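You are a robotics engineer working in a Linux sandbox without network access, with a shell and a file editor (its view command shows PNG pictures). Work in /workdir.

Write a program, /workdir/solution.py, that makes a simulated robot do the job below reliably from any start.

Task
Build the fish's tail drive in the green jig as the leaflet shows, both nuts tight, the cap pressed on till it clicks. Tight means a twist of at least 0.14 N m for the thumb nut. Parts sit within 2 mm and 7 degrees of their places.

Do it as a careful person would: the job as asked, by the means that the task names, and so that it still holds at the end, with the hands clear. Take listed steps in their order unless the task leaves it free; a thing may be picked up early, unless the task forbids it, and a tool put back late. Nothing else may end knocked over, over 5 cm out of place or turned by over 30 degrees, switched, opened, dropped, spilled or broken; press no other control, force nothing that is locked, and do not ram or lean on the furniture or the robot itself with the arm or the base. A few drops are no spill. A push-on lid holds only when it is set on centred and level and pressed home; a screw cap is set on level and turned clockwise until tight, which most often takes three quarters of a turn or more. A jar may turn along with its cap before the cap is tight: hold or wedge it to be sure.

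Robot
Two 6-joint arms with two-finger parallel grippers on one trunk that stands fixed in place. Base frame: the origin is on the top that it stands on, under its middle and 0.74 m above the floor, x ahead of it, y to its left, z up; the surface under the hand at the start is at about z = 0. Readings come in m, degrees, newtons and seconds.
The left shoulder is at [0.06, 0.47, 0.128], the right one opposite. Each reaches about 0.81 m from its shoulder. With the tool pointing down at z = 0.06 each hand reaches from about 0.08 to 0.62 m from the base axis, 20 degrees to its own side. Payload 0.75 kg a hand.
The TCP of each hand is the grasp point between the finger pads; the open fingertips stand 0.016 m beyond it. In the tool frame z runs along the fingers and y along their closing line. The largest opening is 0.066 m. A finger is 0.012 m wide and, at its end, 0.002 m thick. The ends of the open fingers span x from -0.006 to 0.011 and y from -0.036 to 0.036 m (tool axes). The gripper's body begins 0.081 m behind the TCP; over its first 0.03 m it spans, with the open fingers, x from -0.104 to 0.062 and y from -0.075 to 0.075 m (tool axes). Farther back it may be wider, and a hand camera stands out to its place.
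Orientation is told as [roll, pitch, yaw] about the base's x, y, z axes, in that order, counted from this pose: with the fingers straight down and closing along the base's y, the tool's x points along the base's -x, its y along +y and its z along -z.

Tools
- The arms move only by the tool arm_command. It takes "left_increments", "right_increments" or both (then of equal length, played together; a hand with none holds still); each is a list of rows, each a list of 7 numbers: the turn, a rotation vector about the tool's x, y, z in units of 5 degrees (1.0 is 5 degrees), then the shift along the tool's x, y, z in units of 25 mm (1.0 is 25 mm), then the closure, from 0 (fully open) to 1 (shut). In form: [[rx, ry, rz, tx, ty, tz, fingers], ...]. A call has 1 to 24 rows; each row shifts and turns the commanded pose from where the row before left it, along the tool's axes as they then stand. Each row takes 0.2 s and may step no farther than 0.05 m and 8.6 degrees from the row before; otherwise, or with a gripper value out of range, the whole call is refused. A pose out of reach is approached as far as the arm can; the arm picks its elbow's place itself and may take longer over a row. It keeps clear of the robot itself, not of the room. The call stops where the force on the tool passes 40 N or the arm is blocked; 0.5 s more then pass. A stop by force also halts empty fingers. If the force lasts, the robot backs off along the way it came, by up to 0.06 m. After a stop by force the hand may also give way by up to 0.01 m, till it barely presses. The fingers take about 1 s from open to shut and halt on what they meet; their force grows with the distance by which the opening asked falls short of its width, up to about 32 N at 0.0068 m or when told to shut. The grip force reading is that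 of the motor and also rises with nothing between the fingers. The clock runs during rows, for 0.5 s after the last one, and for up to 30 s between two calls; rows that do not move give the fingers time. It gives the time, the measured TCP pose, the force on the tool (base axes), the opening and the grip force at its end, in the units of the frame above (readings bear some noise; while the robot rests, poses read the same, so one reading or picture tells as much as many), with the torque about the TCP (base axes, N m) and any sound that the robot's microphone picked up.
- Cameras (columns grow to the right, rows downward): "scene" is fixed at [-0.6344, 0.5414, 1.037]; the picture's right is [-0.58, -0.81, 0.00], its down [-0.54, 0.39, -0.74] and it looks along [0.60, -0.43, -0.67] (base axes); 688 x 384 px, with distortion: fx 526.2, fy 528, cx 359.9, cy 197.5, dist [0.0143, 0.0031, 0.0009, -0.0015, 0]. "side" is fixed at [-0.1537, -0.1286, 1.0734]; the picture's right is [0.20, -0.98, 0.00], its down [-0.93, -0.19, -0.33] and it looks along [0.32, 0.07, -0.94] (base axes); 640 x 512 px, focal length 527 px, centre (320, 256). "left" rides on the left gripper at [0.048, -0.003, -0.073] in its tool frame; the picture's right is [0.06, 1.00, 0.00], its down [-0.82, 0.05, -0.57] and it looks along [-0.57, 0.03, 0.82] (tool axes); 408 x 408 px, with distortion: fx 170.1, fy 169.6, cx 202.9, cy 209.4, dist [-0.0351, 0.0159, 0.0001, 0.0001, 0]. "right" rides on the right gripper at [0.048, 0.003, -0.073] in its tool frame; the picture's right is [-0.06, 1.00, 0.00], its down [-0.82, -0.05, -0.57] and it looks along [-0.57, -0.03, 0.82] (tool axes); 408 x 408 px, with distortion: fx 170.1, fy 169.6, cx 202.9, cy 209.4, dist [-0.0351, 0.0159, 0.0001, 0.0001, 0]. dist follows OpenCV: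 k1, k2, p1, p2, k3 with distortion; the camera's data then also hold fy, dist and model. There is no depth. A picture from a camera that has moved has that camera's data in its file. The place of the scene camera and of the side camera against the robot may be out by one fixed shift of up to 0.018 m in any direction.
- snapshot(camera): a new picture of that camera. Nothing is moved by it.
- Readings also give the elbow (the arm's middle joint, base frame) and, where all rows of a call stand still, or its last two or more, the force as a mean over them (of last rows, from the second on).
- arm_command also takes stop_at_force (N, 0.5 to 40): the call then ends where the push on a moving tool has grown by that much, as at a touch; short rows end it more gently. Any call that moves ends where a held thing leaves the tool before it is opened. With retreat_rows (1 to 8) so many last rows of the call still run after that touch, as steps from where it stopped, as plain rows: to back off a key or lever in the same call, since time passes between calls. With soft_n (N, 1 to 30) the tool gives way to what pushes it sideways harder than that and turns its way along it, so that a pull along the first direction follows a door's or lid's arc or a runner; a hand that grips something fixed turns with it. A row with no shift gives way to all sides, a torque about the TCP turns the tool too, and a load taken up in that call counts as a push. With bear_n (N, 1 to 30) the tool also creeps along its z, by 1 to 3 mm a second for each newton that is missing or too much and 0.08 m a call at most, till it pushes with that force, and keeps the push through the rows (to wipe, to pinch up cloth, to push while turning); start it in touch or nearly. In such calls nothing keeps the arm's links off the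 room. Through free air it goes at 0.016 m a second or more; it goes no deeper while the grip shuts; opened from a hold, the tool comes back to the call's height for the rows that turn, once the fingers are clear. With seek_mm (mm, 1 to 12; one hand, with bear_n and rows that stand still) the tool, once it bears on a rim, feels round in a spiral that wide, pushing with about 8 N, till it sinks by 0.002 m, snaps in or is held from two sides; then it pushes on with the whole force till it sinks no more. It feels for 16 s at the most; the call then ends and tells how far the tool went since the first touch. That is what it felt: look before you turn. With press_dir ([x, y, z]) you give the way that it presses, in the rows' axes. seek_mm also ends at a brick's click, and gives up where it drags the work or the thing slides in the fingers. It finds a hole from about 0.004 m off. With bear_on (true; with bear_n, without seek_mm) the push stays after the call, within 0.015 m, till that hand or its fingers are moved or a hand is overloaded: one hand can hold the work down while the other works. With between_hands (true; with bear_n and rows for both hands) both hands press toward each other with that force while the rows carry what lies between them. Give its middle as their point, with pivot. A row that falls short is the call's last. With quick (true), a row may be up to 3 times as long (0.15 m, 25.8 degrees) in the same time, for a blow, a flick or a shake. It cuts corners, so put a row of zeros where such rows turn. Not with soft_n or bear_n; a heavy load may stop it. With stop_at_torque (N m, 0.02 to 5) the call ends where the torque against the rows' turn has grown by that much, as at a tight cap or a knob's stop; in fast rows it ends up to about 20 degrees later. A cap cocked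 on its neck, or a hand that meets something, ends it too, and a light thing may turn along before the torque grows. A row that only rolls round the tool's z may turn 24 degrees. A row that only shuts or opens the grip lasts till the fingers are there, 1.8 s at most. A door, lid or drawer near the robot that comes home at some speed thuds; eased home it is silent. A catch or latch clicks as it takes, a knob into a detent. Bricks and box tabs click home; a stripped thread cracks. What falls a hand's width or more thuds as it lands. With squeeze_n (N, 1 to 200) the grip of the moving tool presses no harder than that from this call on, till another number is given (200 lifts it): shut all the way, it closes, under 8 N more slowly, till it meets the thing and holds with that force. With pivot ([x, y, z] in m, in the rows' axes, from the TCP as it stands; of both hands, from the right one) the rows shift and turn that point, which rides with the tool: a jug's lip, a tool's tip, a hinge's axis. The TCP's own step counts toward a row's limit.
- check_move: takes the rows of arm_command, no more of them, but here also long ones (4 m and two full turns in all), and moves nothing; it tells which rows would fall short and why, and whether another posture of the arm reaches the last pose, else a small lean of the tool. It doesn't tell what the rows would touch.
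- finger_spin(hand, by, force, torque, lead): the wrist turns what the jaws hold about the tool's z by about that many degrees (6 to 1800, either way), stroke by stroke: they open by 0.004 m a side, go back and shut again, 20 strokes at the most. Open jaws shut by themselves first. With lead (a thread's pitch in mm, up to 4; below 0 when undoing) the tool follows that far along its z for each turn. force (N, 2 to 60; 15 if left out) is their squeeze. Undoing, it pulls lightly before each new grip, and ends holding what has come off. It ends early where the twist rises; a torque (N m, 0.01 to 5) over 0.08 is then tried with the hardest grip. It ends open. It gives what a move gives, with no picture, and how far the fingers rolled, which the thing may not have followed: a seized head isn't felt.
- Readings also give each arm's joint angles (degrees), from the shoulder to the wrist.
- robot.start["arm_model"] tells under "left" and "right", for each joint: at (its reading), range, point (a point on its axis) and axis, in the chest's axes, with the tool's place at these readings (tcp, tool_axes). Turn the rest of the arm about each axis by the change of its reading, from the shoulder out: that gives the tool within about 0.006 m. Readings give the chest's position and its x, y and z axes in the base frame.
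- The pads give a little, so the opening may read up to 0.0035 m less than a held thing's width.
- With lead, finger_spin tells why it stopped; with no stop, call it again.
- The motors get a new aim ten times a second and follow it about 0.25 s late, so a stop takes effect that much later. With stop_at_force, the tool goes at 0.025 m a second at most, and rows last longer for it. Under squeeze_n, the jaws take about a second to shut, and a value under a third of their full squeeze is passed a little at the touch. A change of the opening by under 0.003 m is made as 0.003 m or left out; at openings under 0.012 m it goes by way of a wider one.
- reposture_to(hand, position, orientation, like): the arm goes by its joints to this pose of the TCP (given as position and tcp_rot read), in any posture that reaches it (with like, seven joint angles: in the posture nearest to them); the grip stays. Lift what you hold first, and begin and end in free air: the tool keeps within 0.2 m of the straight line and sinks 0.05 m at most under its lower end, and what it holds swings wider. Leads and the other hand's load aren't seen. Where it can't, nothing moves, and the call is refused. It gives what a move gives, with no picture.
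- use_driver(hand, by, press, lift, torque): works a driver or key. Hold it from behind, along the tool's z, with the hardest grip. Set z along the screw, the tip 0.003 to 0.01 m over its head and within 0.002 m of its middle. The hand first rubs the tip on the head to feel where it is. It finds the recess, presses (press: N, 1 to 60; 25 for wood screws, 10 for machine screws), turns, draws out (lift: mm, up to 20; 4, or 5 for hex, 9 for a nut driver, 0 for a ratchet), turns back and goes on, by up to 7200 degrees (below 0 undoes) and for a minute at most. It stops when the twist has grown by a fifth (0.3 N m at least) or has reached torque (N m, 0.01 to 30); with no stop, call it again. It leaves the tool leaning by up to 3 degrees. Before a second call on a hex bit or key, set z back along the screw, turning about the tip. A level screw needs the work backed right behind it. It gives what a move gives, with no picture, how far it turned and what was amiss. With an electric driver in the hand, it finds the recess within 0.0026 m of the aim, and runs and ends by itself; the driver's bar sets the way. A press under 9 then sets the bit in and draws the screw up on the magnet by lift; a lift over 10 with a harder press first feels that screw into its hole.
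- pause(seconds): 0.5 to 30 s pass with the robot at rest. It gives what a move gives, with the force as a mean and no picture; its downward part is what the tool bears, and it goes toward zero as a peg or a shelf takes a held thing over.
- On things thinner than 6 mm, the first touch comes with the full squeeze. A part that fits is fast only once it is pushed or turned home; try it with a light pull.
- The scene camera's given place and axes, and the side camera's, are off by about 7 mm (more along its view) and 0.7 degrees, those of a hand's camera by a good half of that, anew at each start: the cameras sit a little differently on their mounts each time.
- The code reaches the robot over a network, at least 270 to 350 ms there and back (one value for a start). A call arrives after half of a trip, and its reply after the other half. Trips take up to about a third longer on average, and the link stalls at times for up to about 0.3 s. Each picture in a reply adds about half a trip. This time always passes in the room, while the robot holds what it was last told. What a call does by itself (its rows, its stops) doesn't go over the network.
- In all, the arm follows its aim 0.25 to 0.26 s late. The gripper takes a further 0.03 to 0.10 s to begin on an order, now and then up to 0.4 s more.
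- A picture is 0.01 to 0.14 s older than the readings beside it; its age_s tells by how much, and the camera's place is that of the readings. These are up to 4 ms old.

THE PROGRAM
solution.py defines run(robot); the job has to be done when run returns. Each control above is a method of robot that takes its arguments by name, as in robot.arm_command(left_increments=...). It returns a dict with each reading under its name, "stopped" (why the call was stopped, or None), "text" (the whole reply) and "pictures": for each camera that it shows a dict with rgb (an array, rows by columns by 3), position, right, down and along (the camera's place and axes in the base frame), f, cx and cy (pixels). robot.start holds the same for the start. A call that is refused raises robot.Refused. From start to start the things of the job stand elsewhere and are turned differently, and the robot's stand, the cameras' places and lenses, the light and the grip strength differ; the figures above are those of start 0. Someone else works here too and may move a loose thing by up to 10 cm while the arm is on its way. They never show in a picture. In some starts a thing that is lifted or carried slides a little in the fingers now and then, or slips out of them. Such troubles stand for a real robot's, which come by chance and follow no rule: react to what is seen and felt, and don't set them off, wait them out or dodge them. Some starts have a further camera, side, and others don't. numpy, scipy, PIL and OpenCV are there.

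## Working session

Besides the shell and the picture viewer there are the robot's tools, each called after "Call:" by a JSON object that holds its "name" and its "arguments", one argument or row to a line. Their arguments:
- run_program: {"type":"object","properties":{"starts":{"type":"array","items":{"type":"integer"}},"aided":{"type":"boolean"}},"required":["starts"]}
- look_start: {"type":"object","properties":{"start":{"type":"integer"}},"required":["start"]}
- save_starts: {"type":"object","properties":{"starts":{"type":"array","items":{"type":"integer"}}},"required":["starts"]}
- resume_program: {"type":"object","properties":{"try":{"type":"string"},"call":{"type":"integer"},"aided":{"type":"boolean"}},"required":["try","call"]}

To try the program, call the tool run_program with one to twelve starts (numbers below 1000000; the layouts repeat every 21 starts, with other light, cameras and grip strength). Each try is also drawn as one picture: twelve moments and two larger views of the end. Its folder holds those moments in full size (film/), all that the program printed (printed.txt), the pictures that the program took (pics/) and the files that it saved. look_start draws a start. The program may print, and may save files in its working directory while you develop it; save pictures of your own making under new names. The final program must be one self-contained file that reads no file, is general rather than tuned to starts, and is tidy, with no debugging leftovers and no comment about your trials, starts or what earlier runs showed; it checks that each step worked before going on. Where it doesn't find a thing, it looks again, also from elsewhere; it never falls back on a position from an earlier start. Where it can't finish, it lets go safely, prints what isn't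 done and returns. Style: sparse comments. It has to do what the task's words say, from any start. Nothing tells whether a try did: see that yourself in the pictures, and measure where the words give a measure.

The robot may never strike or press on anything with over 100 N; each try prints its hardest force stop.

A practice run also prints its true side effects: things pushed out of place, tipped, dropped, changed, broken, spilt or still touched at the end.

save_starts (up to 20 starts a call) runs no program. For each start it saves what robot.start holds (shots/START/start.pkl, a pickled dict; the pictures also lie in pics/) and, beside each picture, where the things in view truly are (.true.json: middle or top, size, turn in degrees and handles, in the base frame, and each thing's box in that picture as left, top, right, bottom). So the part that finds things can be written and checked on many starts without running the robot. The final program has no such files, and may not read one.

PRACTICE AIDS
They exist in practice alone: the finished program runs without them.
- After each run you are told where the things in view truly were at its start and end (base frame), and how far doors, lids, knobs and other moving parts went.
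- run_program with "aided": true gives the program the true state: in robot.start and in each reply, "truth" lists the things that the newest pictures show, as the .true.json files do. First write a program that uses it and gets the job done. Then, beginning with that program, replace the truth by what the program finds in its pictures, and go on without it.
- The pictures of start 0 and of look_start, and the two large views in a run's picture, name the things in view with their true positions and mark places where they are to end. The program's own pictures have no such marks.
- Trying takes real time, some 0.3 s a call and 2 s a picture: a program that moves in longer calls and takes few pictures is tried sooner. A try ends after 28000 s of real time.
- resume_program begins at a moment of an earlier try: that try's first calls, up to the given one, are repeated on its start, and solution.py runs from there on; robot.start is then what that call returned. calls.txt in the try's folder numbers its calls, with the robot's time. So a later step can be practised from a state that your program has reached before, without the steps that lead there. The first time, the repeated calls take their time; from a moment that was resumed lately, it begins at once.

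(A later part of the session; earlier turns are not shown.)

```bash
cd /workdir; cat src/a_geom.py src/b_mesh.py src/c_parts.py
```

```text
"""Builds the fish's tail drive in the green jig.

Every part is located by fitting a rendered model to pictures of the hand cameras. The same
fits calibrate the arms, and tell after each step whether the part has gone home.
"""
import contextlib
import copy
import itertools
from collections import namedtuple

import cv2
import numpy as np
from scipy import sparse
from scipy.linalg import block_diag
from scipy.spatial import Delaunay, KDTree
from scipy.spatial.transform import Rotation

MM = 0.001
DEG = np.pi / 180
DOWN = np.diag([-1.0, 1.0, -1.0])
UP = np.array([0.0, 0.0, 1.0])


# ---------------------------------------------------------------- geometry

def turn(v):
    return cv2.Rodrigues(np.asarray(v, float))[0]


def turn_vector(R):
    return Rotation.from_matrix(R).as_rotvec()


def spin(angle):
    return turn([0, 0, angle])


def pose(R=None, p=(0, 0, 0)):
    T = np.eye(4)
    if R is not None:
        T[:3, :3] = R
    T[:3, 3] = p
    return T


def shift(x=0.0, y=0.0, z=0.0):
    return pose(None, (x, y, z))


def flat(x, y, z, yaw):
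    return pose(spin(yaw), (x, y, z))


def inv(T):
    return pose(T[:3, :3].T, -T[:3, :3].T @ T[:3, 3])


def twist(v):
    return pose(turn(v[3:6]), v[:3])


def untwist(T):
    return np.r_[T[:3, 3], turn_vector(T[:3, :3])]


def apply(T, points):
    return np.asarray(points, float) @ T[:3, :3].T + T[:3, 3]


def yaw_of(T):
    return np.arctan2(T[1, 0] - T[0, 1], T[0, 0] + T[1, 1])


def tilt_of(T):
    return np.arccos(np.clip(T[2, 2], -1, 1))


def wrap(angle, period=2 * np.pi):
    return (angle + period / 2) % period - period / 2


def norm(v):
    return float(np.linalg.norm(v))


def cost_of(option):
    return option[0]


def jacobian(function, x, step=1e-6):
    base = function(x)
    return base, np.stack([(function(x + step * e) - base) / step for e in np.eye(len(x))], -1)


# ---------------------------------------------------------------- meshes (sizes in mm)

class Mesh:
    """Quads, each with shading terms whose colours are fitted to the picture."""

    def __init__(self, paint):
        self.paint = paint
        self.faces, self.terms, self.paints = [], [], []

    def quad(self, group, corners, smooth=False):
        v = np.array(corners, float)
        n = np.cross(v[2] - v[0], v[3] - v[1])
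        if norm(n) < 1e-9:
            return
        n /= norm(n)
        if smooth and abs(n[2]) < 0.95:
            terms = {(group, 'side'): 1.0, (group, 'x'): n[0], (group, 'y'): n[1]}
        else:
            terms = {(group, *np.round(n * 1.4).astype(int).tolist()): 1.0}
        self.faces.append(v * MM)
        self.terms.append(terms)
        self.paints.append(self.paint)

    def band(self, group, lower, upper, smooth=False):
        for i in range(len(lower)):
            j = (i + 1) % len(lower)
            self.quad(group, [lower[i], lower[j], upper[j], upper[i]], smooth)

    def lid(self, group, loop):
        for i in range(1, len(loop) - 1, 2):
            self.quad(group, [loop[0], loop[i], loop[i + 1], loop[min(i + 2, len(loop) - 1)]])

    def loft(self, group, loops, smooth=False):
        for lower, upper in zip(loops, loops[1:]):
            self.band(group, lower, upper, smooth)
        self.lid(group, loops[-1])
        self.lid(group, loops[0][::-1])

    def box(self, group, x0, x1, y0, y1, z0, z1):
        (x0, x1), (y0, y1) = sorted((x0, x1)), sorted((y0, y1))
        outline = [(x0, y0), (x1, y0), (x1, y1), (x0, y1)]
        self.loft(group, [lift(outline, z0), lift(outline, z1)])

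    def lathe(self, group, x, y, profile, n=16):
        self.loft(group, [lift(circle(r, n, x, y), z) for r, z in profile], True)

    def ring(self, group, outer, inner, z0, z1, smooth=True, walls=True):
        if walls:
            self.band(group, lift(outer, z0), lift(outer, z1), smooth)
        self.band(group, lift(outer, z1), lift(inner, z1))
        self.band(group + ' bore', lift(inner, z1), lift(inner, z0), smooth)
        self.band(group, lift(inner, z0), lift(outer, z0))

    def pierced(self, group, length, width, height, holes):
        """A bar along x; each hole is (x, outline about that x)."""
        rim = [(-length / 2, -width / 2), (length / 2, -width / 2), (length / 2, width / 2), (-length / 2, width / 2)]
        self.band(group, lift(rim, 0), lift(rim, height))
        cuts = [-length / 2]
        for x, outline in holes:
            half = np.abs(outline).max() + 0.5
            cell = outline / np.abs(outline).max(1)[:, None] * [half, width / 2]
            self.ring(group, cell + [x, 0], outline + [x, 0], 0, height, len(outline) > 4, False)
            cuts += [x - half, x + half]
        cuts.append(length / 2)
        for x0, x1 in zip(cuts[::2], cuts[1::2]):
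            self.quad(group, lift([(x0, -width / 2), (x1, -width / 2), (x1, width / 2), (x0, width / 2)], height))

    def finish(self):
        self.faces, self.paints = np.array(self.faces), np.array(self.paints)
        self.keys = list(dict.fromkeys(k for terms in self.terms for k in terms))
        self.shading = np.array([[terms.get(k, 0.0) for k in self.keys] for terms in self.terms], np.float32)
        _, first, group = np.unique(self.shading, axis=0, return_index=True, return_inverse=True)
        self.alike = first[group.ravel()]
        corners = self.faces.reshape(-1, 3)
        self.low, self.high = corners.min(0), corners.max(0)
        self.points = np.unique(corners.round(4), axis=0)
        pitch = np.clip(norm(self.high - self.low) / 25, 3 * MM, 15 * MM)
        cloud = [self.points]
        for a, b, c, d in self.faces:
            u, v = (np.linspace(0, 1, int(max(norm(p - q), norm(r - s)) / pitch) + 2)[:, None]
                    for p, q, r, s in ((a, b, d, c), (a, d, b, c)))
            cloud.append(((a + u * (b - a)) * (1 - v[:, None]) + (d + u * (c - d)) * v[:, None]).reshape(-1, 3))
        cloud = np.concatenate(cloud)
        self.cloud = cloud[np.unique(np.round(cloud / pitch), axis=0, return_index=True)[1]]
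        return self


def lift(outline, z):
    return np.c_[np.asarray(outline, float), np.full(len(outline), float(z))]


def circle(r, n, x=0.0, y=0.0):
    a = np.arange(n) * 2 * np.pi / n
    r = r / np.cos(np.pi / n) ** (2 / 3)
    return np.c_[x + r * np.cos(a), y + r * np.sin(a)]


def toothed(root, tip, teeth, first=0, count=None):
    steps = np.arange(first, first + (count or teeth))[:, None] + [-0.32, -0.15, 0.15, 0.32]
    a = steps.ravel() * 2 * np.pi / teeth
    return np.tile([root, tip, tip, root], len(steps))[:, None] * np.c_[np.cos(a), np.sin(a)]


def shrunk(outline, r):
    return r * outline / np.linalg.norm(outline, axis=1)[:, None]


def finger_mesh(side):
    # height, front edge, back edge, inner face, outer face
    levels = [(-84.1, 15.4, -24.6, 10.1, 25.0), (-59.4, 19.4, -18.7, 7.55, 25.0), (-57.2, 24.4, -23.7, 7.3, 25.0),
              (-54.1, 26.7, -25.9, 7.0, 25.6), (-50.6, 27.5, -25.9, 6.63, 25.5), (-47.0, 27.3, -24.7, 6.27, 24.9),
              (-43.5, 23.4, -23.3, 5.9, 24.3), (-38.9, 19.1, -21.5, 5.44, 25.95), (15.8, 8.42, -1.57, -0.18, 1.59)]
    loops = [lift([(front, side * inner), (front, side * outer), (back, side * outer), (back, side * inner)][::side], z)
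             for z, front, back, inner, outer in levels]
    m = Mesh('black')
    for i, (lower, upper) in enumerate(zip(loops, loops[1:])):
        for k in range(4):
            m.quad('inner' if k == 3 else f'rim {i}', [lower[k], lower[(k + 1) % 4], upper[(k + 1) % 4], upper[k]])
    m.lid('tip', loops[-1])
    return m.finish()


def jig_mesh():
    m = Mesh('green')
    m.box('plate', -91.6, 91.6, -37.85, 37.85, 0.5, 10)
    for s in (-1, 1):
        m.box(f'wall {s}', s * 80.9, s * 86.65, -32.65, 32.65, 10, 15.4)
        for k in (-1, 1):
            m.box(f'wall {s}', s * 50.3, s * 80.9, k * 26.9, k * 32.65, 10, 15.4)
        m.box(f'tab {s}', s * 91.6, s * 113.7, -12.1, 12.1, 0.5, 4.6)
    m.paint = 'none'
    for s in (-1, 1):
        m.lathe(f'screw {s}', s * 103.9, 0, [(4.6, 4.6), (4.6, 7.3)])
    return m.finish()


def pin(r, z0, z1):
    return [(r, z0), (r, z1 - 0.7), (r - 0.6, z1)]


def chassis_mesh():
    m = Mesh('grey')
    m.box('plate', -80, 80, -26.05, 26.05, 0, 4)
    for k in (-1, 1):
        m.box(f'rail {k}', -29.5, 29.5, k * 26.05, k * 23.1, 4, 12.3)
        m.lathe(f'post {k}', k * 71.1, 0, [(5.5, 4), (5.5, 28.9)])
        m.lathe('stop', 47.4, k * 8.4, [(1.8, 4), (1.8, 24)], 12)
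        m.box('side', -61.1, -55.2, k * 10.8, k * 13.2, 4, 10.5)
        m.box('side', -36.4, -30.5, k * 10.8, k * 13.2, 4, 10.5)
        m.box('front', -30.5, -28.1, k * 4.8, k * 13.2, 4, 11)
    m.box('back', -63.5, -61.1, -13.2, 13.2, 4, 12)
    for x, foot, top in ((-12.5, 4, 15.6), (7.5, 11, 23.6), (34.5, 18.3, 28.6)):
        if foot > 4:
            m.lathe(f'boss {x}', x, 0, [(4.2, 4), (4.2, foot)])
        m.lathe(f'pin {x}', x, 0, pin(2, foot, top), 12)
    m.paint = 'steel'
    for k in (-1, 1):
        m.lathe(f'stud {k}', k * 71.1, 0, pin(2.8, 28.9, 46.9))
    return m.finish()


def motor_mesh():
    def along(outline, *ends):
        return [np.c_[np.full(len(outline), x), outline[:, 0], outline[:, 1] + 7.5] for x in ends]

    def can(r, half):
        a = np.arcsin(half / r) * np.linspace(-1, 1, 4)
        side = r * np.c_[np.cos(a), np.sin(a)]
        return np.r_[side, -side]

    m = Mesh('red')
    m.loft('end', along(can(9.75, 7.3), -19.25, -15.3))
    m.paint = 'steel'
    m.loft('can', along(can(9.95, 7.5), -15.3, 9.5))
    m.loft('shaft', along(circle(1, 6), 9.5, 13.5))
    m.paint = 'brass'
    m.loft('pinion', along(circle(3.08, 10), 13.5, 19))
    return m.finish()


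def gear_mesh(paint, teeth, pitch, top):
    m = Mesh(paint)
    outline = toothed(pitch - 1.05, pitch + 1, teeth)
    roots = np.stack([outline[0::4], outline[3::4]], 1).reshape(-1, 2)
    m.band('teeth', lift(outline, 0), lift(outline, 4.1))
    for k in range(0, len(outline), 4):
        m.quad('wheel', lift(outline[k:k + 4], 4.1))
    m.band('wheel', lift(roots, 4.1), lift(shrunk(roots, 4), 4.1))
    m.lid('wheel', lift(circle(pitch - 1, 16), 0)[::-1])
    m.ring('pinion', circle(5.25, 16), circle(2.15, 16), 4.1, top)
    return m.finish()


def sector_mesh():
    m = Mesh('red')
    outline, apex = -toothed(21.05, 22.9, 360 / 8.15, -4, 9), (5.7, 0)
    loop = np.r_[outline, [apex]]
    m.band('teeth', lift(loop, 0), lift(loop, 3.8))
    for k in range(0, len(outline), 4):
        m.quad('sector', lift(outline[k:k + 4], 3.8))
        m.quad('sector', lift([apex, outline[k], outline[k + 3], outline[min(k + 4, len(outline) - 1)]], 3.8))
    m.lathe('hub', 0, 0, [(6.33, 0), (6.33, 17.8)])
    m.box('tail', 0, 16.8, -2.9, 2.9, 0, 3.75)
    m.box('square', -3.97, 3.97, -3.97, 3.97, 17.8, 24.5)
    m.lathe('peg', 0, 0, pin(2.35, 24.5, 33.7), 12)
    return m.finish()


def bridge_mesh():
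    m = Mesh('grey')
    m.pierced('bar', 159.8, 23.95, 5.8, [(-71.1, circle(3.3, 16)), (34.5, circle(7.05, 16)), (71.1, circle(3.3, 16))])
    return m.finish()


def rest_mesh():
    m = Mesh('wood')
    for k in (-1, 1):
        m.box(f'foot {k}', k * 57.3, k * 47.7, -24.8, 24.8, 0, 12)
    m.box('spine', -47.7, 47.7, -8, 8, 0, 11)
    return m.finish()


def nut_mesh():
    m = Mesh('brass')
    m.lathe('collar', 0, 0, [(8.4, 0), (8.4, 4.3)])
    m.band('knurl', lift(circle(10.55, 24), 4.3), lift(circle(10.55, 24), 15.8), True)
    m.band('top', lift(circle(10.55, 24), 15.8), lift(circle(4.1, 24), 15.8))
    m.paint = 'none'
    m.band('sink', lift(circle(4.1, 24), 15.8), lift(circle(3.25, 24), 14.9), True)
    m.band('bore', lift(circle(3.25, 24), 14.9), lift(circle(3.25, 24), 0), True)
    return m.finish()


def arm_mesh():
    m = Mesh('white')
    m.pierced('bar', 90, 16.3, 8.5, [(0, 4.05 * np.array([(1, 1), (-1, 1), (-1, -1), (1, -1.0)]))])
    for k in (-1, 1):
        m.lathe(f'peg {k}', k * 37, 0, pin(2.15, 8.5, 22.5), 12)
    return m.finish()


def cap_mesh():
    m = Mesh('blue')
    m.lathe('cap', 0, 0, [(7, 0), (7, 11.3), (5.5, 12.6)], 24)
    return m.finish()


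def stand_mesh():
    m = Mesh('wood')
    m.box('block', -54.8, 54.8, -29.8, 29.8, 0, 12)
    m.paint = 'none'
    for k in (-1, 1):
        m.lathe('pin', k * 37, 0, [(1.8, 12), (1.8, 24)], 8)
    return m.finish()


def fin_mesh():
    def upright(outline, y):
        return np.array([(x, y, z) for x, z in outline])

    m = Mesh('orange')
    section = [(-5.9, 20), (5.9, 20), (5.9, 29.7), (4.5, 31.1), (-4.5, 31.1), (-5.9, 29.7)]
    m.loft('bar', [np.array([(x, y, z) for y, z in section]) for x in (-43.2, 43.2)])
    foot, tip, knee = (43, 31.1), (99.4, 162.6), (47.4, 142.6)
    half = [(0, 31.1), foot, tip, knee, (0, 133.5)]
    for k in (-1, 1):
        m.lathe(f'socket {k}', k * 37, 0, [(5.5, 0), (5.5, 20)])
        m.loft(f'rib {k}', [lift(circle(1.45, 4, k * x, 0), z) for x, z in (foot, tip)])
        outline = np.array(half) * [k, 1]
        for side in (-1, 1):
            for piece in ([0, 1, 3, 4], [1, 2, 3, 3]):
                m.quad('sail', upright(outline[piece], -0.15 * side)[::side * k])
        for edge in (outline[2:4], outline[3:5]):
            m.quad('rim', np.r_[upright(edge, 0.15), upright(edge[::-1], -0.15)][::k])
    return m.finish()


def leaflet_mesh():
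    m = Mesh('white')
    m.loft('card', [np.array([(x, -96, 0), (x, 96, 0), (x, 1, 265), (x, -1, 265)]) for x in (-210, 210)])
    return m.finish()


def foot_mesh():
    m = Mesh('none')
    m.loft('plate', [lift(circle(0.95 * 113, 8) @ spin(np.pi / 8)[:2, :2], z) for z in (0, 12)])
    m.lathe('column', 0, 0, [(68, 12), (68, 150)], 14)
    return m.finish()


def post_mesh():
    m = Mesh('none')
    m.lathe('post', 0, 0, [(45, 0), (45, 30), (24, 45), (24, 560)], 14)
    return m.finish()


FINGERS = [finger_mesh(1), finger_mesh(-1)]
MESH = dict(jig=jig_mesh(), chassis=chassis_mesh(), motor=motor_mesh(), crown=gear_mesh('white', 28, 13.05, 15.9),
            middle=gear_mesh('blue', 32, 15, 15.1), sector=sector_mesh(), bridge=bridge_mesh(), rest=rest_mesh(),
            nut=nut_mesh(), arm=arm_mesh(), cap=cap_mesh(), stand=stand_mesh(), fin=fin_mesh(), leaflet=leaflet_mesh(),
            foot=foot_mesh(), post=post_mesh())
```

```bash
cd /workdir; cat src/d_fit.py src/e_search.py src/f_chain.py
```

```text
# ---------------------------------------------------------------- rendering and model fitting

class View:
    """An undistorted picture."""

    def __init__(self, picture, blur=0.7):
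        self.f, self.cx, self.cy = (float(picture[k]) for k in ('f', 'cx', 'cy'))
        rgb = np.asarray(picture['rgb'])[:, :, :3].astype(np.float32)
        self.h, self.w = rgb.shape[:2]
        ideal = np.array([[self.f, 0, self.cx], [0, self.f, self.cy], [0, 0, 1]])
        real = ideal.copy()
        real[1, 1] = picture.get('fy', self.f)
        maps = cv2.initUndistortRectifyMap(real, np.asarray(picture.get('dist', np.zeros(5)), float), None,
                                           ideal, (self.w, self.h), cv2.CV_32FC1)
        self.rgb = cv2.remap(rgb, *maps, cv2.INTER_CUBIC, borderMode=cv2.BORDER_REPLICATE)
        axes = np.array([picture['right'], picture['down'], picture['along']], float).T
        u, _, vt = np.linalg.svd(axes)
        self.given = pose(u @ vt, picture['position'])
        self.blur, self.maps = blur, {}

    def project(self, points):
        points = np.asarray(points, float)
        return points[..., :2] / np.maximum(points[..., 2:], 1e-3) * self.f + [self.cx, self.cy]

    def rays(self, u, v):
        """Directions through pixels, in the base frame."""
        return np.c_[(u - self.cx) / self.f, (v - self.cy) / self.f, np.ones(len(u))] @ self.pose[:3, :3].T

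    def window(self, points, margin):
        points = points[points[:, 2] > 0.01]
        if not len(points):
            return None
        uv = self.project(points)
        x0, y0 = np.maximum(np.floor(uv.min(0) - margin), 0).astype(int)
        x1, y1 = np.minimum(np.ceil(uv.max(0) + margin), [self.w, self.h]).astype(int)
        return (x0, y0, x1 - x0, y1 - y0) if min(x1 - x0, y1 - y0) > 4 else None


def spread(counts):
    owner = np.repeat(np.arange(len(counts)), counts)
    return owner, np.arange(len(owner)) - np.repeat(np.cumsum(counts) - counts, counts)


def raster(view, quads, window, fine):
    """Index of the nearest quad (0 for none, else index + 1) and inverse depth, at `fine` samples a pixel."""
    w, h = int(window[2] * fine), int(window[3] * fine)
    step = 1 / (fine * view.f)
    x0 = (window[0] - 0.5 - view.cx) / view.f + step / 2
    y0 = (window[1] - 0.5 - view.cy) / view.f + step / 2
    normal = np.cross(quads[:, 2] - quads[:, 0], quads[:, 3] - quads[:, 1])
    offset = (normal * quads[:, 0]).sum(1)
    shown = np.flatnonzero((offset < -1e-13) & (quads[:, :, 2].max(1) > 0.005))
    q, plane = quads[shown], normal[shown] / offset[shown, None]
    rows = (q[:, :, 1] / np.maximum(q[:, :, 2], 1e-6) - y0) / step
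    behind = q[:, :, 2].min(1) < 0.001
    top = np.where(behind, 0, np.ceil(rows.min(1)).clip(0, h)).astype(int)
    end = np.where(behind, h, (np.floor(rows.max(1)) + 1).clip(0, h)).astype(int)
    face, row = spread(np.maximum(end - top, 0))
    row += top[face]
    y = y0 + row * step
    edges = np.cross(np.roll(q, -1, 1), q)[face]
    a, rest = edges[:, :, 0], edges[:, :, 1] * y[:, None] + edges[:, :, 2]
    a = np.where(np.abs(a) < 1e-20, 1e-20, a)
    bound = np.where(np.abs(edges).sum(2) > 0, (-rest / a - x0) / step, -1.0)
    left = np.ceil(np.where(a > 0, bound, -1).max(1)).clip(0, w).astype(int)
    right = (np.floor(np.where(a < 0, bound, w).min(1)) + 1).clip(0, w).astype(int)
    counts = np.maximum(right - left, 0)
    near = plane[face, 0] * (x0 + left * step) + plane[face, 1] * y + plane[face, 2]
    start = (np.clip(near * 2 ** 24, 0, 2 ** 40).astype(np.int64) << 14) + shown[face] + 1
    slope = np.clip(plane[face, 0] * step * 2 ** 24, -2 ** 30, 2 ** 30).astype(np.int64) << 14
    buffer = np.zeros(w * h, np.int64)
    for some in np.array_split(np.arange(len(counts)), counts.sum() // 100000 + 1):
        span, run = spread(counts[some])
        np.maximum.at(buffer, (row[some] * w + left[some])[span] + run, start[some][span] + slope[some][span] * run)
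    buffer = buffer.reshape(h, w)
    return (buffer & 0x3FFF).astype(np.int32), (buffer >> 14).astype(np.float32) / 2 ** 24


def smooth(image, sigma):
    if sigma < 0.2:
        return image
    return cv2.GaussianBlur(image, (0, 0), sigma, borderType=cv2.BORDER_REPLICATE).reshape(image.shape)


class Match:
    """Compares the edges of rendered bodies, each a (mesh, pose in the camera), with a picture."""

    def __init__(self, view, bodies, window, scale=1, fine=3):
        self.view, self.bodies, self.scale, self.fine = view, bodies, scale, fine
        x0, y0 = window[:2]
        self.w, self.h = w, h = max(window[2] // scale, 1), max(window[3] // scale, 1)
        self.window = (x0, y0, w * scale, h * scale)
        quads = np.concatenate([apply(T, mesh.faces) for mesh, T in bodies])
        index, self.nearness = raster(view, quads, self.window, fine / scale + 1e-9)
        starts = np.cumsum([1] + [len(mesh.faces) for mesh, _ in bodies])
        self.alike = np.concatenate([[0]] + [mesh.alike + k for (mesh, _), k in zip(bodies, starts)]).astype(np.int32)
        self.index = self.alike[index]
        self.owner = np.r_[-1, np.repeat(np.arange(len(bodies)), [len(mesh.faces) for mesh, _ in bodies])]
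        self.shading = sparse.block_diag([np.zeros((1, 1))] + [m.shading for m, _ in bodies], 'csr', np.float32)
        self.picture = cv2.resize(view.rgb[y0:y0 + h * scale, x0:x0 + w * scale], (w, h),
                                  interpolation=cv2.INTER_AREA)
        self.sigma = np.hypot(view.blur / scale, 0.5)
        self.edges = self.find_edges()
        marks = np.zeros(h * w, np.uint8)
        for edge in self.edges:
            marks[edge[0]] = 1
        self.used = np.flatnonzero(cv2.dilate(marks.reshape(h, w), np.ones((5, 5), np.uint8)))
        self.solve_colours()

    def find_edges(self):
        found = []
        for axis, (dy, dx) in enumerate(((0, 1), (1, 0))):
            rows, cols = self.index.shape
            y, x = np.nonzero(self.index[:rows - dy, :cols - dx] != self.index[dy:, dx:])
            a, b = self.index[y, x], self.index[y + dy, x + dx]
            na, nb = self.nearness[y, x], self.nearness[y + dy, x + dx]
            owner = self.owner[np.where(na > nb, a, b)]
            u = (x + 0.5 + dx / 2) * self.scale / self.fine + self.window[0] - 0.5
            v = (y + 0.5 + dy / 2) * self.scale / self.fine + self.window[1] - 0.5
            cell = y // self.fine * self.w + x // self.fine
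            across = (x + dx) // self.fine + (y + dy) // self.fine * self.w
            found.append((cell, across, a, b, owner, (u - self.view.cx) / self.view.f,
                          (v - self.view.cy) / self.view.f, np.maximum(na, nb), axis))
        return found

    def band_pass(self, image, sigma):
        low = smooth(image, sigma)
        return (low - smooth(low, 1.6)).reshape(self.w * self.h, -1)[self.used]

    def coverage(self):
        n = self.fine
        by_pixel = self.index.reshape(self.h, n, self.w, n).transpose(0, 2, 1, 3).ravel()
        return sparse.csr_matrix((np.full(len(by_pixel), 1 / n ** 2, np.float32), by_pixel,
                                  np.arange(0, len(by_pixel) + 1, n * n)), (self.w * self.h, len(self.owner)))

    def solve_colours(self):
        self.seen = self.band_pass(self.picture, 0.5)
        self.colours = np.zeros((len(self.owner), 3), np.float32)
        self.error, self.weight, self.noise = self.seen, np.ones(len(self.used), np.float32), 1.0
        terms = (self.coverage() @ self.shading).tocsc()
        present = np.flatnonzero(np.diff(terms.indptr))
        if not len(present) or len(self.used) < 20:
            return
        basis = np.hstack([self.band_pass(terms[:, some].toarray(order='C').reshape(self.h, self.w, -1), self.sigma)
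                           for some in np.array_split(present, len(present) // 16 + 1)])
        for _ in range(3):
            weighted = basis.T * self.weight
            solution = np.linalg.solve(weighted @ basis + 0.01 * np.eye(len(present)), weighted @ self.seen)
            self.error = self.seen - basis @ solution.astype(np.float32)
            power = (self.error ** 2).mean(1)
            self.noise = max(float(np.sqrt(np.median(power))) * 1.3, 0.15)
            local = np.zeros(self.h * self.w, np.float32)
            local[self.used] = power
            local = smooth(local.reshape(self.h, self.w), 1.2).ravel()[self.used]
            self.weight = 1 / (1 + local / (2 * self.noise) ** 2)
        self.colours = (self.shading[:, present] @ solution).astype(np.float32)

    def slopes(self, body):
        """Change of the band-passed rendering with a twist of that body in the camera frame."""
        total = np.zeros((self.h * self.w, 18), np.float32)
        for cell, across, a, b, owner, x, y, near, axis in self.edges:
            k = np.flatnonzero(owner == body)
            x, y, near, zero = x[k], y[k], near[k], np.zeros(len(k))
            flow = ([near, zero, -x * near, -x * y, 1 + x * x, -y] if axis == 0 else
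                    [zero, near, -y * near, -1 - y * y, x * y, x])
            jump = (self.colours[a[k]] - self.colours[b[k]]) * (self.view.f / self.scale / self.fine / 2)
            change = (jump[:, :, None] * np.stack(flow, 1)[:, None, :]).reshape(-1, 18).astype(np.float32)
            both = sparse.csc_matrix((np.ones(2 * len(k), np.float32), np.c_[cell[k], across[k]].ravel(),
                                      np.arange(0, 2 * len(k) + 1, 2)), (self.h * self.w, len(k)))
            total += both @ change
        return self.band_pass(total.reshape(self.h, self.w, 18), self.sigma).reshape(-1, 6)

    def gain(self):
        """Edge energy that the rendering explains."""
        return float((self.seen ** 2).sum() - (self.error ** 2).sum())

    def lead(self, other):
        """From 1, if the picture sides with this rendering wherever the two differ, down to -1."""
        difference = np.zeros((self.h * self.w, 3), np.float32)
        difference[self.used] += self.seen - self.error
        difference[other.used] -= other.seen - other.error
        return (self.gain() - other.gain()) / float((difference ** 2).sum() + 1)

    def share(self, body):
        """Part of the edge energy along that body's edges that the rendering explains."""
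        near = np.zeros(self.h * self.w, np.float32)
        for edge in self.edges:
            near[edge[0][edge[4] == body]] = 1
        near = cv2.dilate(near.reshape(self.h, self.w), np.ones((3, 3), np.uint8)).ravel()[self.used]
        return float(1 - (near @ (self.error ** 2).sum(1) + 1) / (near @ (self.seen ** 2).sum(1) + 1))


class Shot:
    """A view and the meshes in it, of which the first few set the window."""

    def __init__(self, view, meshes, framed, limit=None):
        self.view, self.meshes, self.framed, self.limit, self.last = view, meshes, framed, limit, None

    def poses(self, x):
        """The meshes' poses in the camera for these values of the unknowns."""
        raise NotImplementedError

    def match(self, x, scale=1, window=None):
        placed = self.poses(x)
        window = window or self.frame(x, scale)
        if window is None:
            return None
        fine = 4 if window[2] * window[3] < 12000 * scale ** 2 else 3
        return Match(self.view, list(zip(self.meshes, placed)), window, scale, fine)

    def frame(self, x, scale=1):
        placed = self.poses(x)
        points = np.concatenate([apply(placed[i], self.meshes[i].points) for i in range(self.framed)])
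        window = self.view.window(points, 5 * scale + 2)
        if window and self.limit:
            x0, y0 = np.maximum(window[:2], self.limit[:2])
            x1, y1 = np.minimum(np.add(window[:2], window[2:]), np.add(self.limit[:2], self.limit[2:]))
            window = (x0, y0, x1 - x0, y1 - y0) if min(x1 - x0, y1 - y0) > 4 else None
        return window

    def equations(self, x, scale):
        self.last = match = self.match(x, scale)
        if match is None or len(match.used) < 20:
            return 0.0, 0.0
        placed = self.poses(x)
        moved = [self.poses(x + 1e-6 * e) for e in np.eye(len(x))]
        J = np.zeros((3 * len(match.used), len(x)), np.float32)
        for body, T in enumerate(placed):
            D = np.array([m[body] @ inv(T) - np.eye(4) for m in moved]) / 1e-6
            chain = np.stack([D[:, 0, 3], D[:, 1, 3], D[:, 2, 3], D[:, 2, 1], D[:, 0, 2], D[:, 1, 0]])
            if np.abs(chain).max() > 1e-4:
                J += match.slopes(body) @ chain.astype(np.float32)
        # Neighbouring pixels and the three colours are far from independent.
        weighted = J.T * (np.repeat(match.weight, 3) / (match.noise ** 2 * 40))
        return (weighted @ J).astype(float), (weighted @ match.error.ravel()).astype(float)


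def fit(shots, sigma, start=None, scales=(2, 1), rounds=8):
    """Gauss-Newton for unknowns with a prior of zero and the given spread; gives them and their information."""
    sigma = np.asarray(sigma, float)
    prior = np.diag(sigma ** -2.0) if sigma.ndim == 1 else np.linalg.inv(sigma)
    x = np.zeros(len(sigma)) if start is None else np.array(start, float)
    H = np.zeros_like(prior)
    for scale in scales:
        for _ in range(rounds):
            parts = [shot.equations(x, scale) for shot in shots]
            H = sum(p[0] for p in parts) + np.zeros_like(prior)
            step = np.linalg.solve(H + prior, sum(p[1] for p in parts) - prior @ x)
            x = x + 1.2 * step
            if step @ (H + prior) @ step < (0.5 if scale == scales[-1] else 3.0):
                break
    return x, H


# ---------------------------------------------------------------- search by colour

# Limits of warmth, greenness and lightness against the table; each rises over its first and falls over its last pair.
PAINTS = {
    'green': ((-0.3, -0.2, 0.25, 0.4), (0.08, 0.2, 8, 9), (-9, -8, 8, 9)),
    'grey': ((0.04, 0.1, 0.26, 0.36), (-0.14, -0.1, 0.02, 0.05), (-2.4, -2.0, -0.15, 0.0)),
    'white': ((0.1, 0.2, 0.4, 0.5), (-0.08, -0.05, 0.06, 0.09), (-0.9, -0.45, 8, 9)),
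    'steel': ((0.02, 0.08, 0.35, 0.5), (-0.14, -0.1, 0.04, 0.08), (-1.6, -1.2, 8, 9)),
    'red': ((0.2, 0.45, 8, 9), (-9, -8, -0.22, -0.1), (-9, -8, 8, 9)),
    'blue': ((-9, -8, -0.35, -0.12), (-9, -8, 0.03, 0.08), (-9, -8, 8, 9)),
    'brass': ((0.25, 0.55, 8, 9), (0.06, 0.14, 8, 9), (-9, -8, 8, 9)),
    'wood': ((0.3, 0.5, 1.0, 1.25), (-0.07, -0.02, 0.09, 0.14), (-9, -8, 8, 9)),
    'table': ((-0.16, -0.08, 0.07, 0.12), (-0.08, -0.04, 0.04, 0.08), (-1.1, -0.7, 8, 9)),
    'orange': ((0.65, 0.95, 8, 9), (-0.3, -0.22, 8, 9), (-9, -8, 8, 9)),
}
GLOSSY = ('steel', 'brass', 'orange')


def tones(rgb):
    r, g, b = np.moveaxis(np.log(np.maximum(rgb, 0) + 8), -1, 0)
    return np.stack([r - b, g - (r + b) / 2, g], -1)


def table_tone(views):
    """The commonest pale tone on the working area."""
    samples = []
    for view in views:
        v, u = np.mgrid[4:view.h:4, 4:view.w:4].reshape(2, -1)
        rays = view.rays(u, v)
        spot = view.pose[:3, 3] - rays * view.pose[2, 3] / np.minimum(rays[:, 2:], -1e-3)
        tone = tones(smooth(view.rgb, 1.5)[v, u])
        samples.append(tone[(np.abs(spot[:, 0] - 0.18) < 0.18) & (np.abs(spot[:, 1]) < 0.42)
                            & (tone[:, 2] > 4.1) & (tone[:, 0] < 0.12) & (np.abs(tone[:, 1] - 0.03) < 0.08)])
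    samples = np.concatenate(samples)
    middle = np.median(samples, 0)
    for _ in range(3):
        middle = np.median(samples[np.abs(samples[:, 0] - middle[0]) < 0.04], 0)
    return middle


def paint_map(view, paint):
    if paint not in view.maps:
        tone = tones(smooth(view.rgb, 0.6)) - view.table
        found = np.prod([np.interp(tone[..., i], limits, (0, 1, 1, 0)) for i, limits in enumerate(PAINTS[paint])], 0)
        if paint in GLOSSY:
            found = np.maximum(found, (view.rgb[..., 0] > 238) & (tone[..., 2] > 0.2))
        view.maps[paint] = found.astype(np.float32)
    return view.maps[paint]


class Plan:
    """A view turned to look straight down, so that a level at the given height is true to scale."""

    def __init__(self, view, centre, height, reach, step):
        self.step, self.height, self.size = step, height, int(2 * reach / step) + 1
        self.corner = np.array([centre[0] - reach, centre[1] + reach])
        eye = view.pose[:3, 3]
        self.camera = inv(pose(np.diag([1.0, -1.0, -1.0]), eye))
        self.f = (eye[2] - height) / step
        self.cx, self.cy = (eye[0] - self.corner[0]) / step, (self.corner[1] - eye[1]) / step
        v, u = np.mgrid[:self.size, :self.size]
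        local = apply(inv(view.pose), self.place(u, v))
        self.lookup = np.where(local[..., 2:] > 0.01, view.project(local), -9).clip(-9, 9999).astype(np.float32)
        self.view, self.maps = view, {}
        self.valid = self.warp(view.free)

    def place(self, u, v):
        return np.stack([self.corner[0] + u * self.step, self.corner[1] - v * self.step, 0 * u + self.height], -1)

    def warp(self, image):
        return cv2.remap(image, self.lookup, None, cv2.INTER_LINEAR)

    def paint(self, paint):
        if paint not in self.maps:
            self.maps[paint] = self.warp(paint_map(self.view, paint) * self.view.free)
        return self.maps[paint]

    def score(self, mesh, T, reach):
        """Best likeness of the mesh's coloured outline when slid by up to reach, and the pose there."""
        local = apply(self.camera @ T, mesh.points)
        uv = local[:, :2] / np.maximum(local[:, 2:], 0.02) * self.f + [self.cx, self.cy]
        n = int(reach / self.step) + 1
        (x0, y0), (x1, y1) = np.maximum(uv.min(0) - 4, n).astype(int), np.minimum(uv.max(0) + 5, self.size - n).astype(int)
        if min(x1 - x0, y1 - y0) < 4:
            return -1.0, T
        index, _ = raster(self, apply(self.camera @ T, mesh.faces), (x0, y0, x1 - x0, y1 - y0), 1)
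        cut = np.s_[y0 - n:y1 + n, x0 - n:x1 + n]
        total = weights = 0
        for paint in np.unique(mesh.paints):
            inside = np.r_[False, mesh.paints == paint][index].astype(np.float32)
            if paint not in PAINTS or inside.sum() < 3:
                continue
            around = cv2.dilate(inside, np.ones((7, 7), np.uint8)) - inside
            (a, seen_a), (b, seen_b) = ([cv2.matchTemplate(image[cut], mask, cv2.TM_CCORR) / (mask.sum() + 1e-3)
                                         for image in (self.paint(paint), self.valid)] for mask in (inside, around))
            weight = inside.sum() ** 0.25
            total = total + weight * (a / np.maximum(seen_a, 0.7) - b / np.maximum(seen_b, 0.3))
            weights += weight
        if not weights:
            return -1.0, T
        _, best, _, (u, v) = cv2.minMaxLoc(total / weights)
        return best, shift((u - n) * self.step, (n - v) * self.step) @ T


def search(view, mesh, guess, reach, sweep):
    """Slides the mesh within reach and turns it within the sweep; gives (score, pose) of its best few places."""
    size = norm(mesh.high[:2] - mesh.low[:2])
    step = max(size / 70, 0.6 * norm(view.pose[:3, 3] - guess[:3, 3]) / view.f)
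    points = apply(guess, mesh.points)
    height = np.median(points[:, 2]) if size < 0.06 else points[:, 2].min() + 0.005
    eye = view.pose[:3, 3]
    shadow = eye + (points - eye) * (eye[2] - height) / np.maximum(eye[2] - points[:, 2:], 0.03)
    span = min(np.linalg.norm(shadow[:, :2] - guess[:2, 3], axis=1).max() * 1.3, 0.35)
    plan = Plan(view, guess[:2, 3], height, span + 2 * reach + 8 * step, step)
    count = int(np.ceil(sweep / (12 * DEG)))
    turns = (np.arange(count) - (count - 1) / 2) * sweep / count if count else [0.0]
    tried = sorted((plan.score(mesh, guess @ flat(0, 0, 0, a), reach) for a in turns), key=lambda t: -t[0])
    found = []
    for score, T in tried:
        if len(found) < 2 and all(abs(wrap(yaw_of(T) - yaw_of(other))) > 40 * DEG for _, other in found):
            for angle in (6 * DEG, 3 * DEG, 1.5 * DEG) if count else (0.0,):
                score, T = max((plan.score(mesh, T @ flat(0, 0, 0, a), 4 * step) for a in {0.0, angle, -angle}),
                               key=lambda t: t[0])
            found.append((score, T))
    return sorted(found, key=lambda t: -t[0])


def painted(view, meshes):
    """The view reduced to the meshes' paints; fits to it converge from far off."""
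    plain = copy.copy(view)
    plain.rgb = np.zeros_like(view.rgb)
    for i, paint in enumerate(sorted({p for mesh in meshes for p in mesh.paints.tolist()} & set(PAINTS))):
        plain.rgb[..., i % 3] += 100 * paint_map(view, paint) * view.free
    return plain


# ---------------------------------------------------------------- kinematics

JOINTS = [0, 1, 3, 4, 5, 6]


def pointing_down(position, yaw):
    return pose(spin(yaw) @ DOWN, position)


def heading(T):
    return yaw_of(T[:3, :3] @ DOWN)


class Chain:
    def __init__(self, model, chest):
        self.rest = np.array(model['at'])[JOINTS] * DEG
        self.limits = np.array(model['range'])[JOINTS].T * DEG
        self.points = np.array(model['point'])[JOINTS] + [0, 0, chest[2]]
        self.axes = np.array(model['axis'])[JOINTS]
        self.axes /= np.linalg.norm(self.axes, axis=1)[:, None]
        u, _, vt = np.linalg.svd(np.array(model['tool_axes']).T)
        self.end = pose(u @ vt, np.add(model['tcp'], [0, 0, chest[2]]))
        self.base, self.clockwise = self.points[1], np.sign(self.axes[5] @ self.end[:3, 2])
        self.span = norm(self.points[2] - self.base) + norm(self.points[4] - self.points[2])

    def links(self, q):
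        """The tool's pose, and the direction and a point of each joint's axis."""
        R, t, axes, points = np.eye(3), np.zeros(3), [], []
        for axis, point, angle in zip(self.axes, self.points, q - self.rest):
            axes.append(R @ axis)
            points.append(R @ point + t)
            R = R @ turn(axis * angle)
            t = points[-1] - R @ point
        return pose(R, t) @ self.end, np.array(axes), np.array(points)

    def tool(self, q):
        return self.links(q)[0]

    def torques(self, q):
        """Gravity's torque on each joint."""
        T, axes, points = self.links(q)
        masses = [(1, 0.8, 0.3 * points[1] + 0.7 * points[2]), (2, 0.35, 0.5 * (points[2] + points[3])),
                  (3, 0.4, 0.5 * (points[3] + points[4])), (4, 0.8, 0.6 * points[4] + 0.4 * T[:3, 3])]
        levers = np.array([sum((m * (c - points[j]) for link, m, c in masses if link >= j), np.zeros(3))
                           for j in range(6)])
        return 9.81 * (axes[:, 1] * levers[:, 0] - axes[:, 0] * levers[:, 1])

    def refine(self, goal, q):
        q = np.array(q, float)
        for _ in range(30):
            T, axes, points = self.links(q)
            error = np.r_[goal[:3, 3] - T[:3, 3], cv2.Rodrigues(goal[:3, :3] @ T[:3, :3].T)[0].ravel()]
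            if norm(error) < 2e-5:
                return q
            J = np.vstack([np.cross(axes, T[:3, 3] - points).T, axes.T])
            step = np.linalg.solve(J.T @ J + 1e-7 * np.eye(6), J.T @ error)
            q += step * min(1, 0.5 / np.abs(step).max())
        return None

    def wrist(self, T):
        """Where the wrist is, from the shoulder, for a pose of the tool."""
        return T[:3, 3] - norm(self.end[:3, 3] - self.points[4]) * T[:3, 2] - self.base

    def solve(self, goal):
        """Joint angles for a pose with the elbow up and the wrist bent down, or None."""
        wrist = self.wrist(goal)
        if norm(wrist) > self.span - 0.008:
            return None
        q = np.array([np.arctan2(wrist[1], wrist[0]) * self.axes[0, 2], 0.2, 1.4, 0, 1.54, 0])
        x_axis = self.tool(q)[:3, :3].T @ goal[:3, 0]
        q[5] = np.arctan2(x_axis[1], x_axis[0]) * self.clockwise
        q = self.refine(goal, q)
        return q if q is not None and q[4] > 15 * DEG else None

    def allows(self, q, margin=2 * DEG):
        return bool(np.all(q > self.limits[0] + margin) and np.all(q < self.limits[1] - margin))
```

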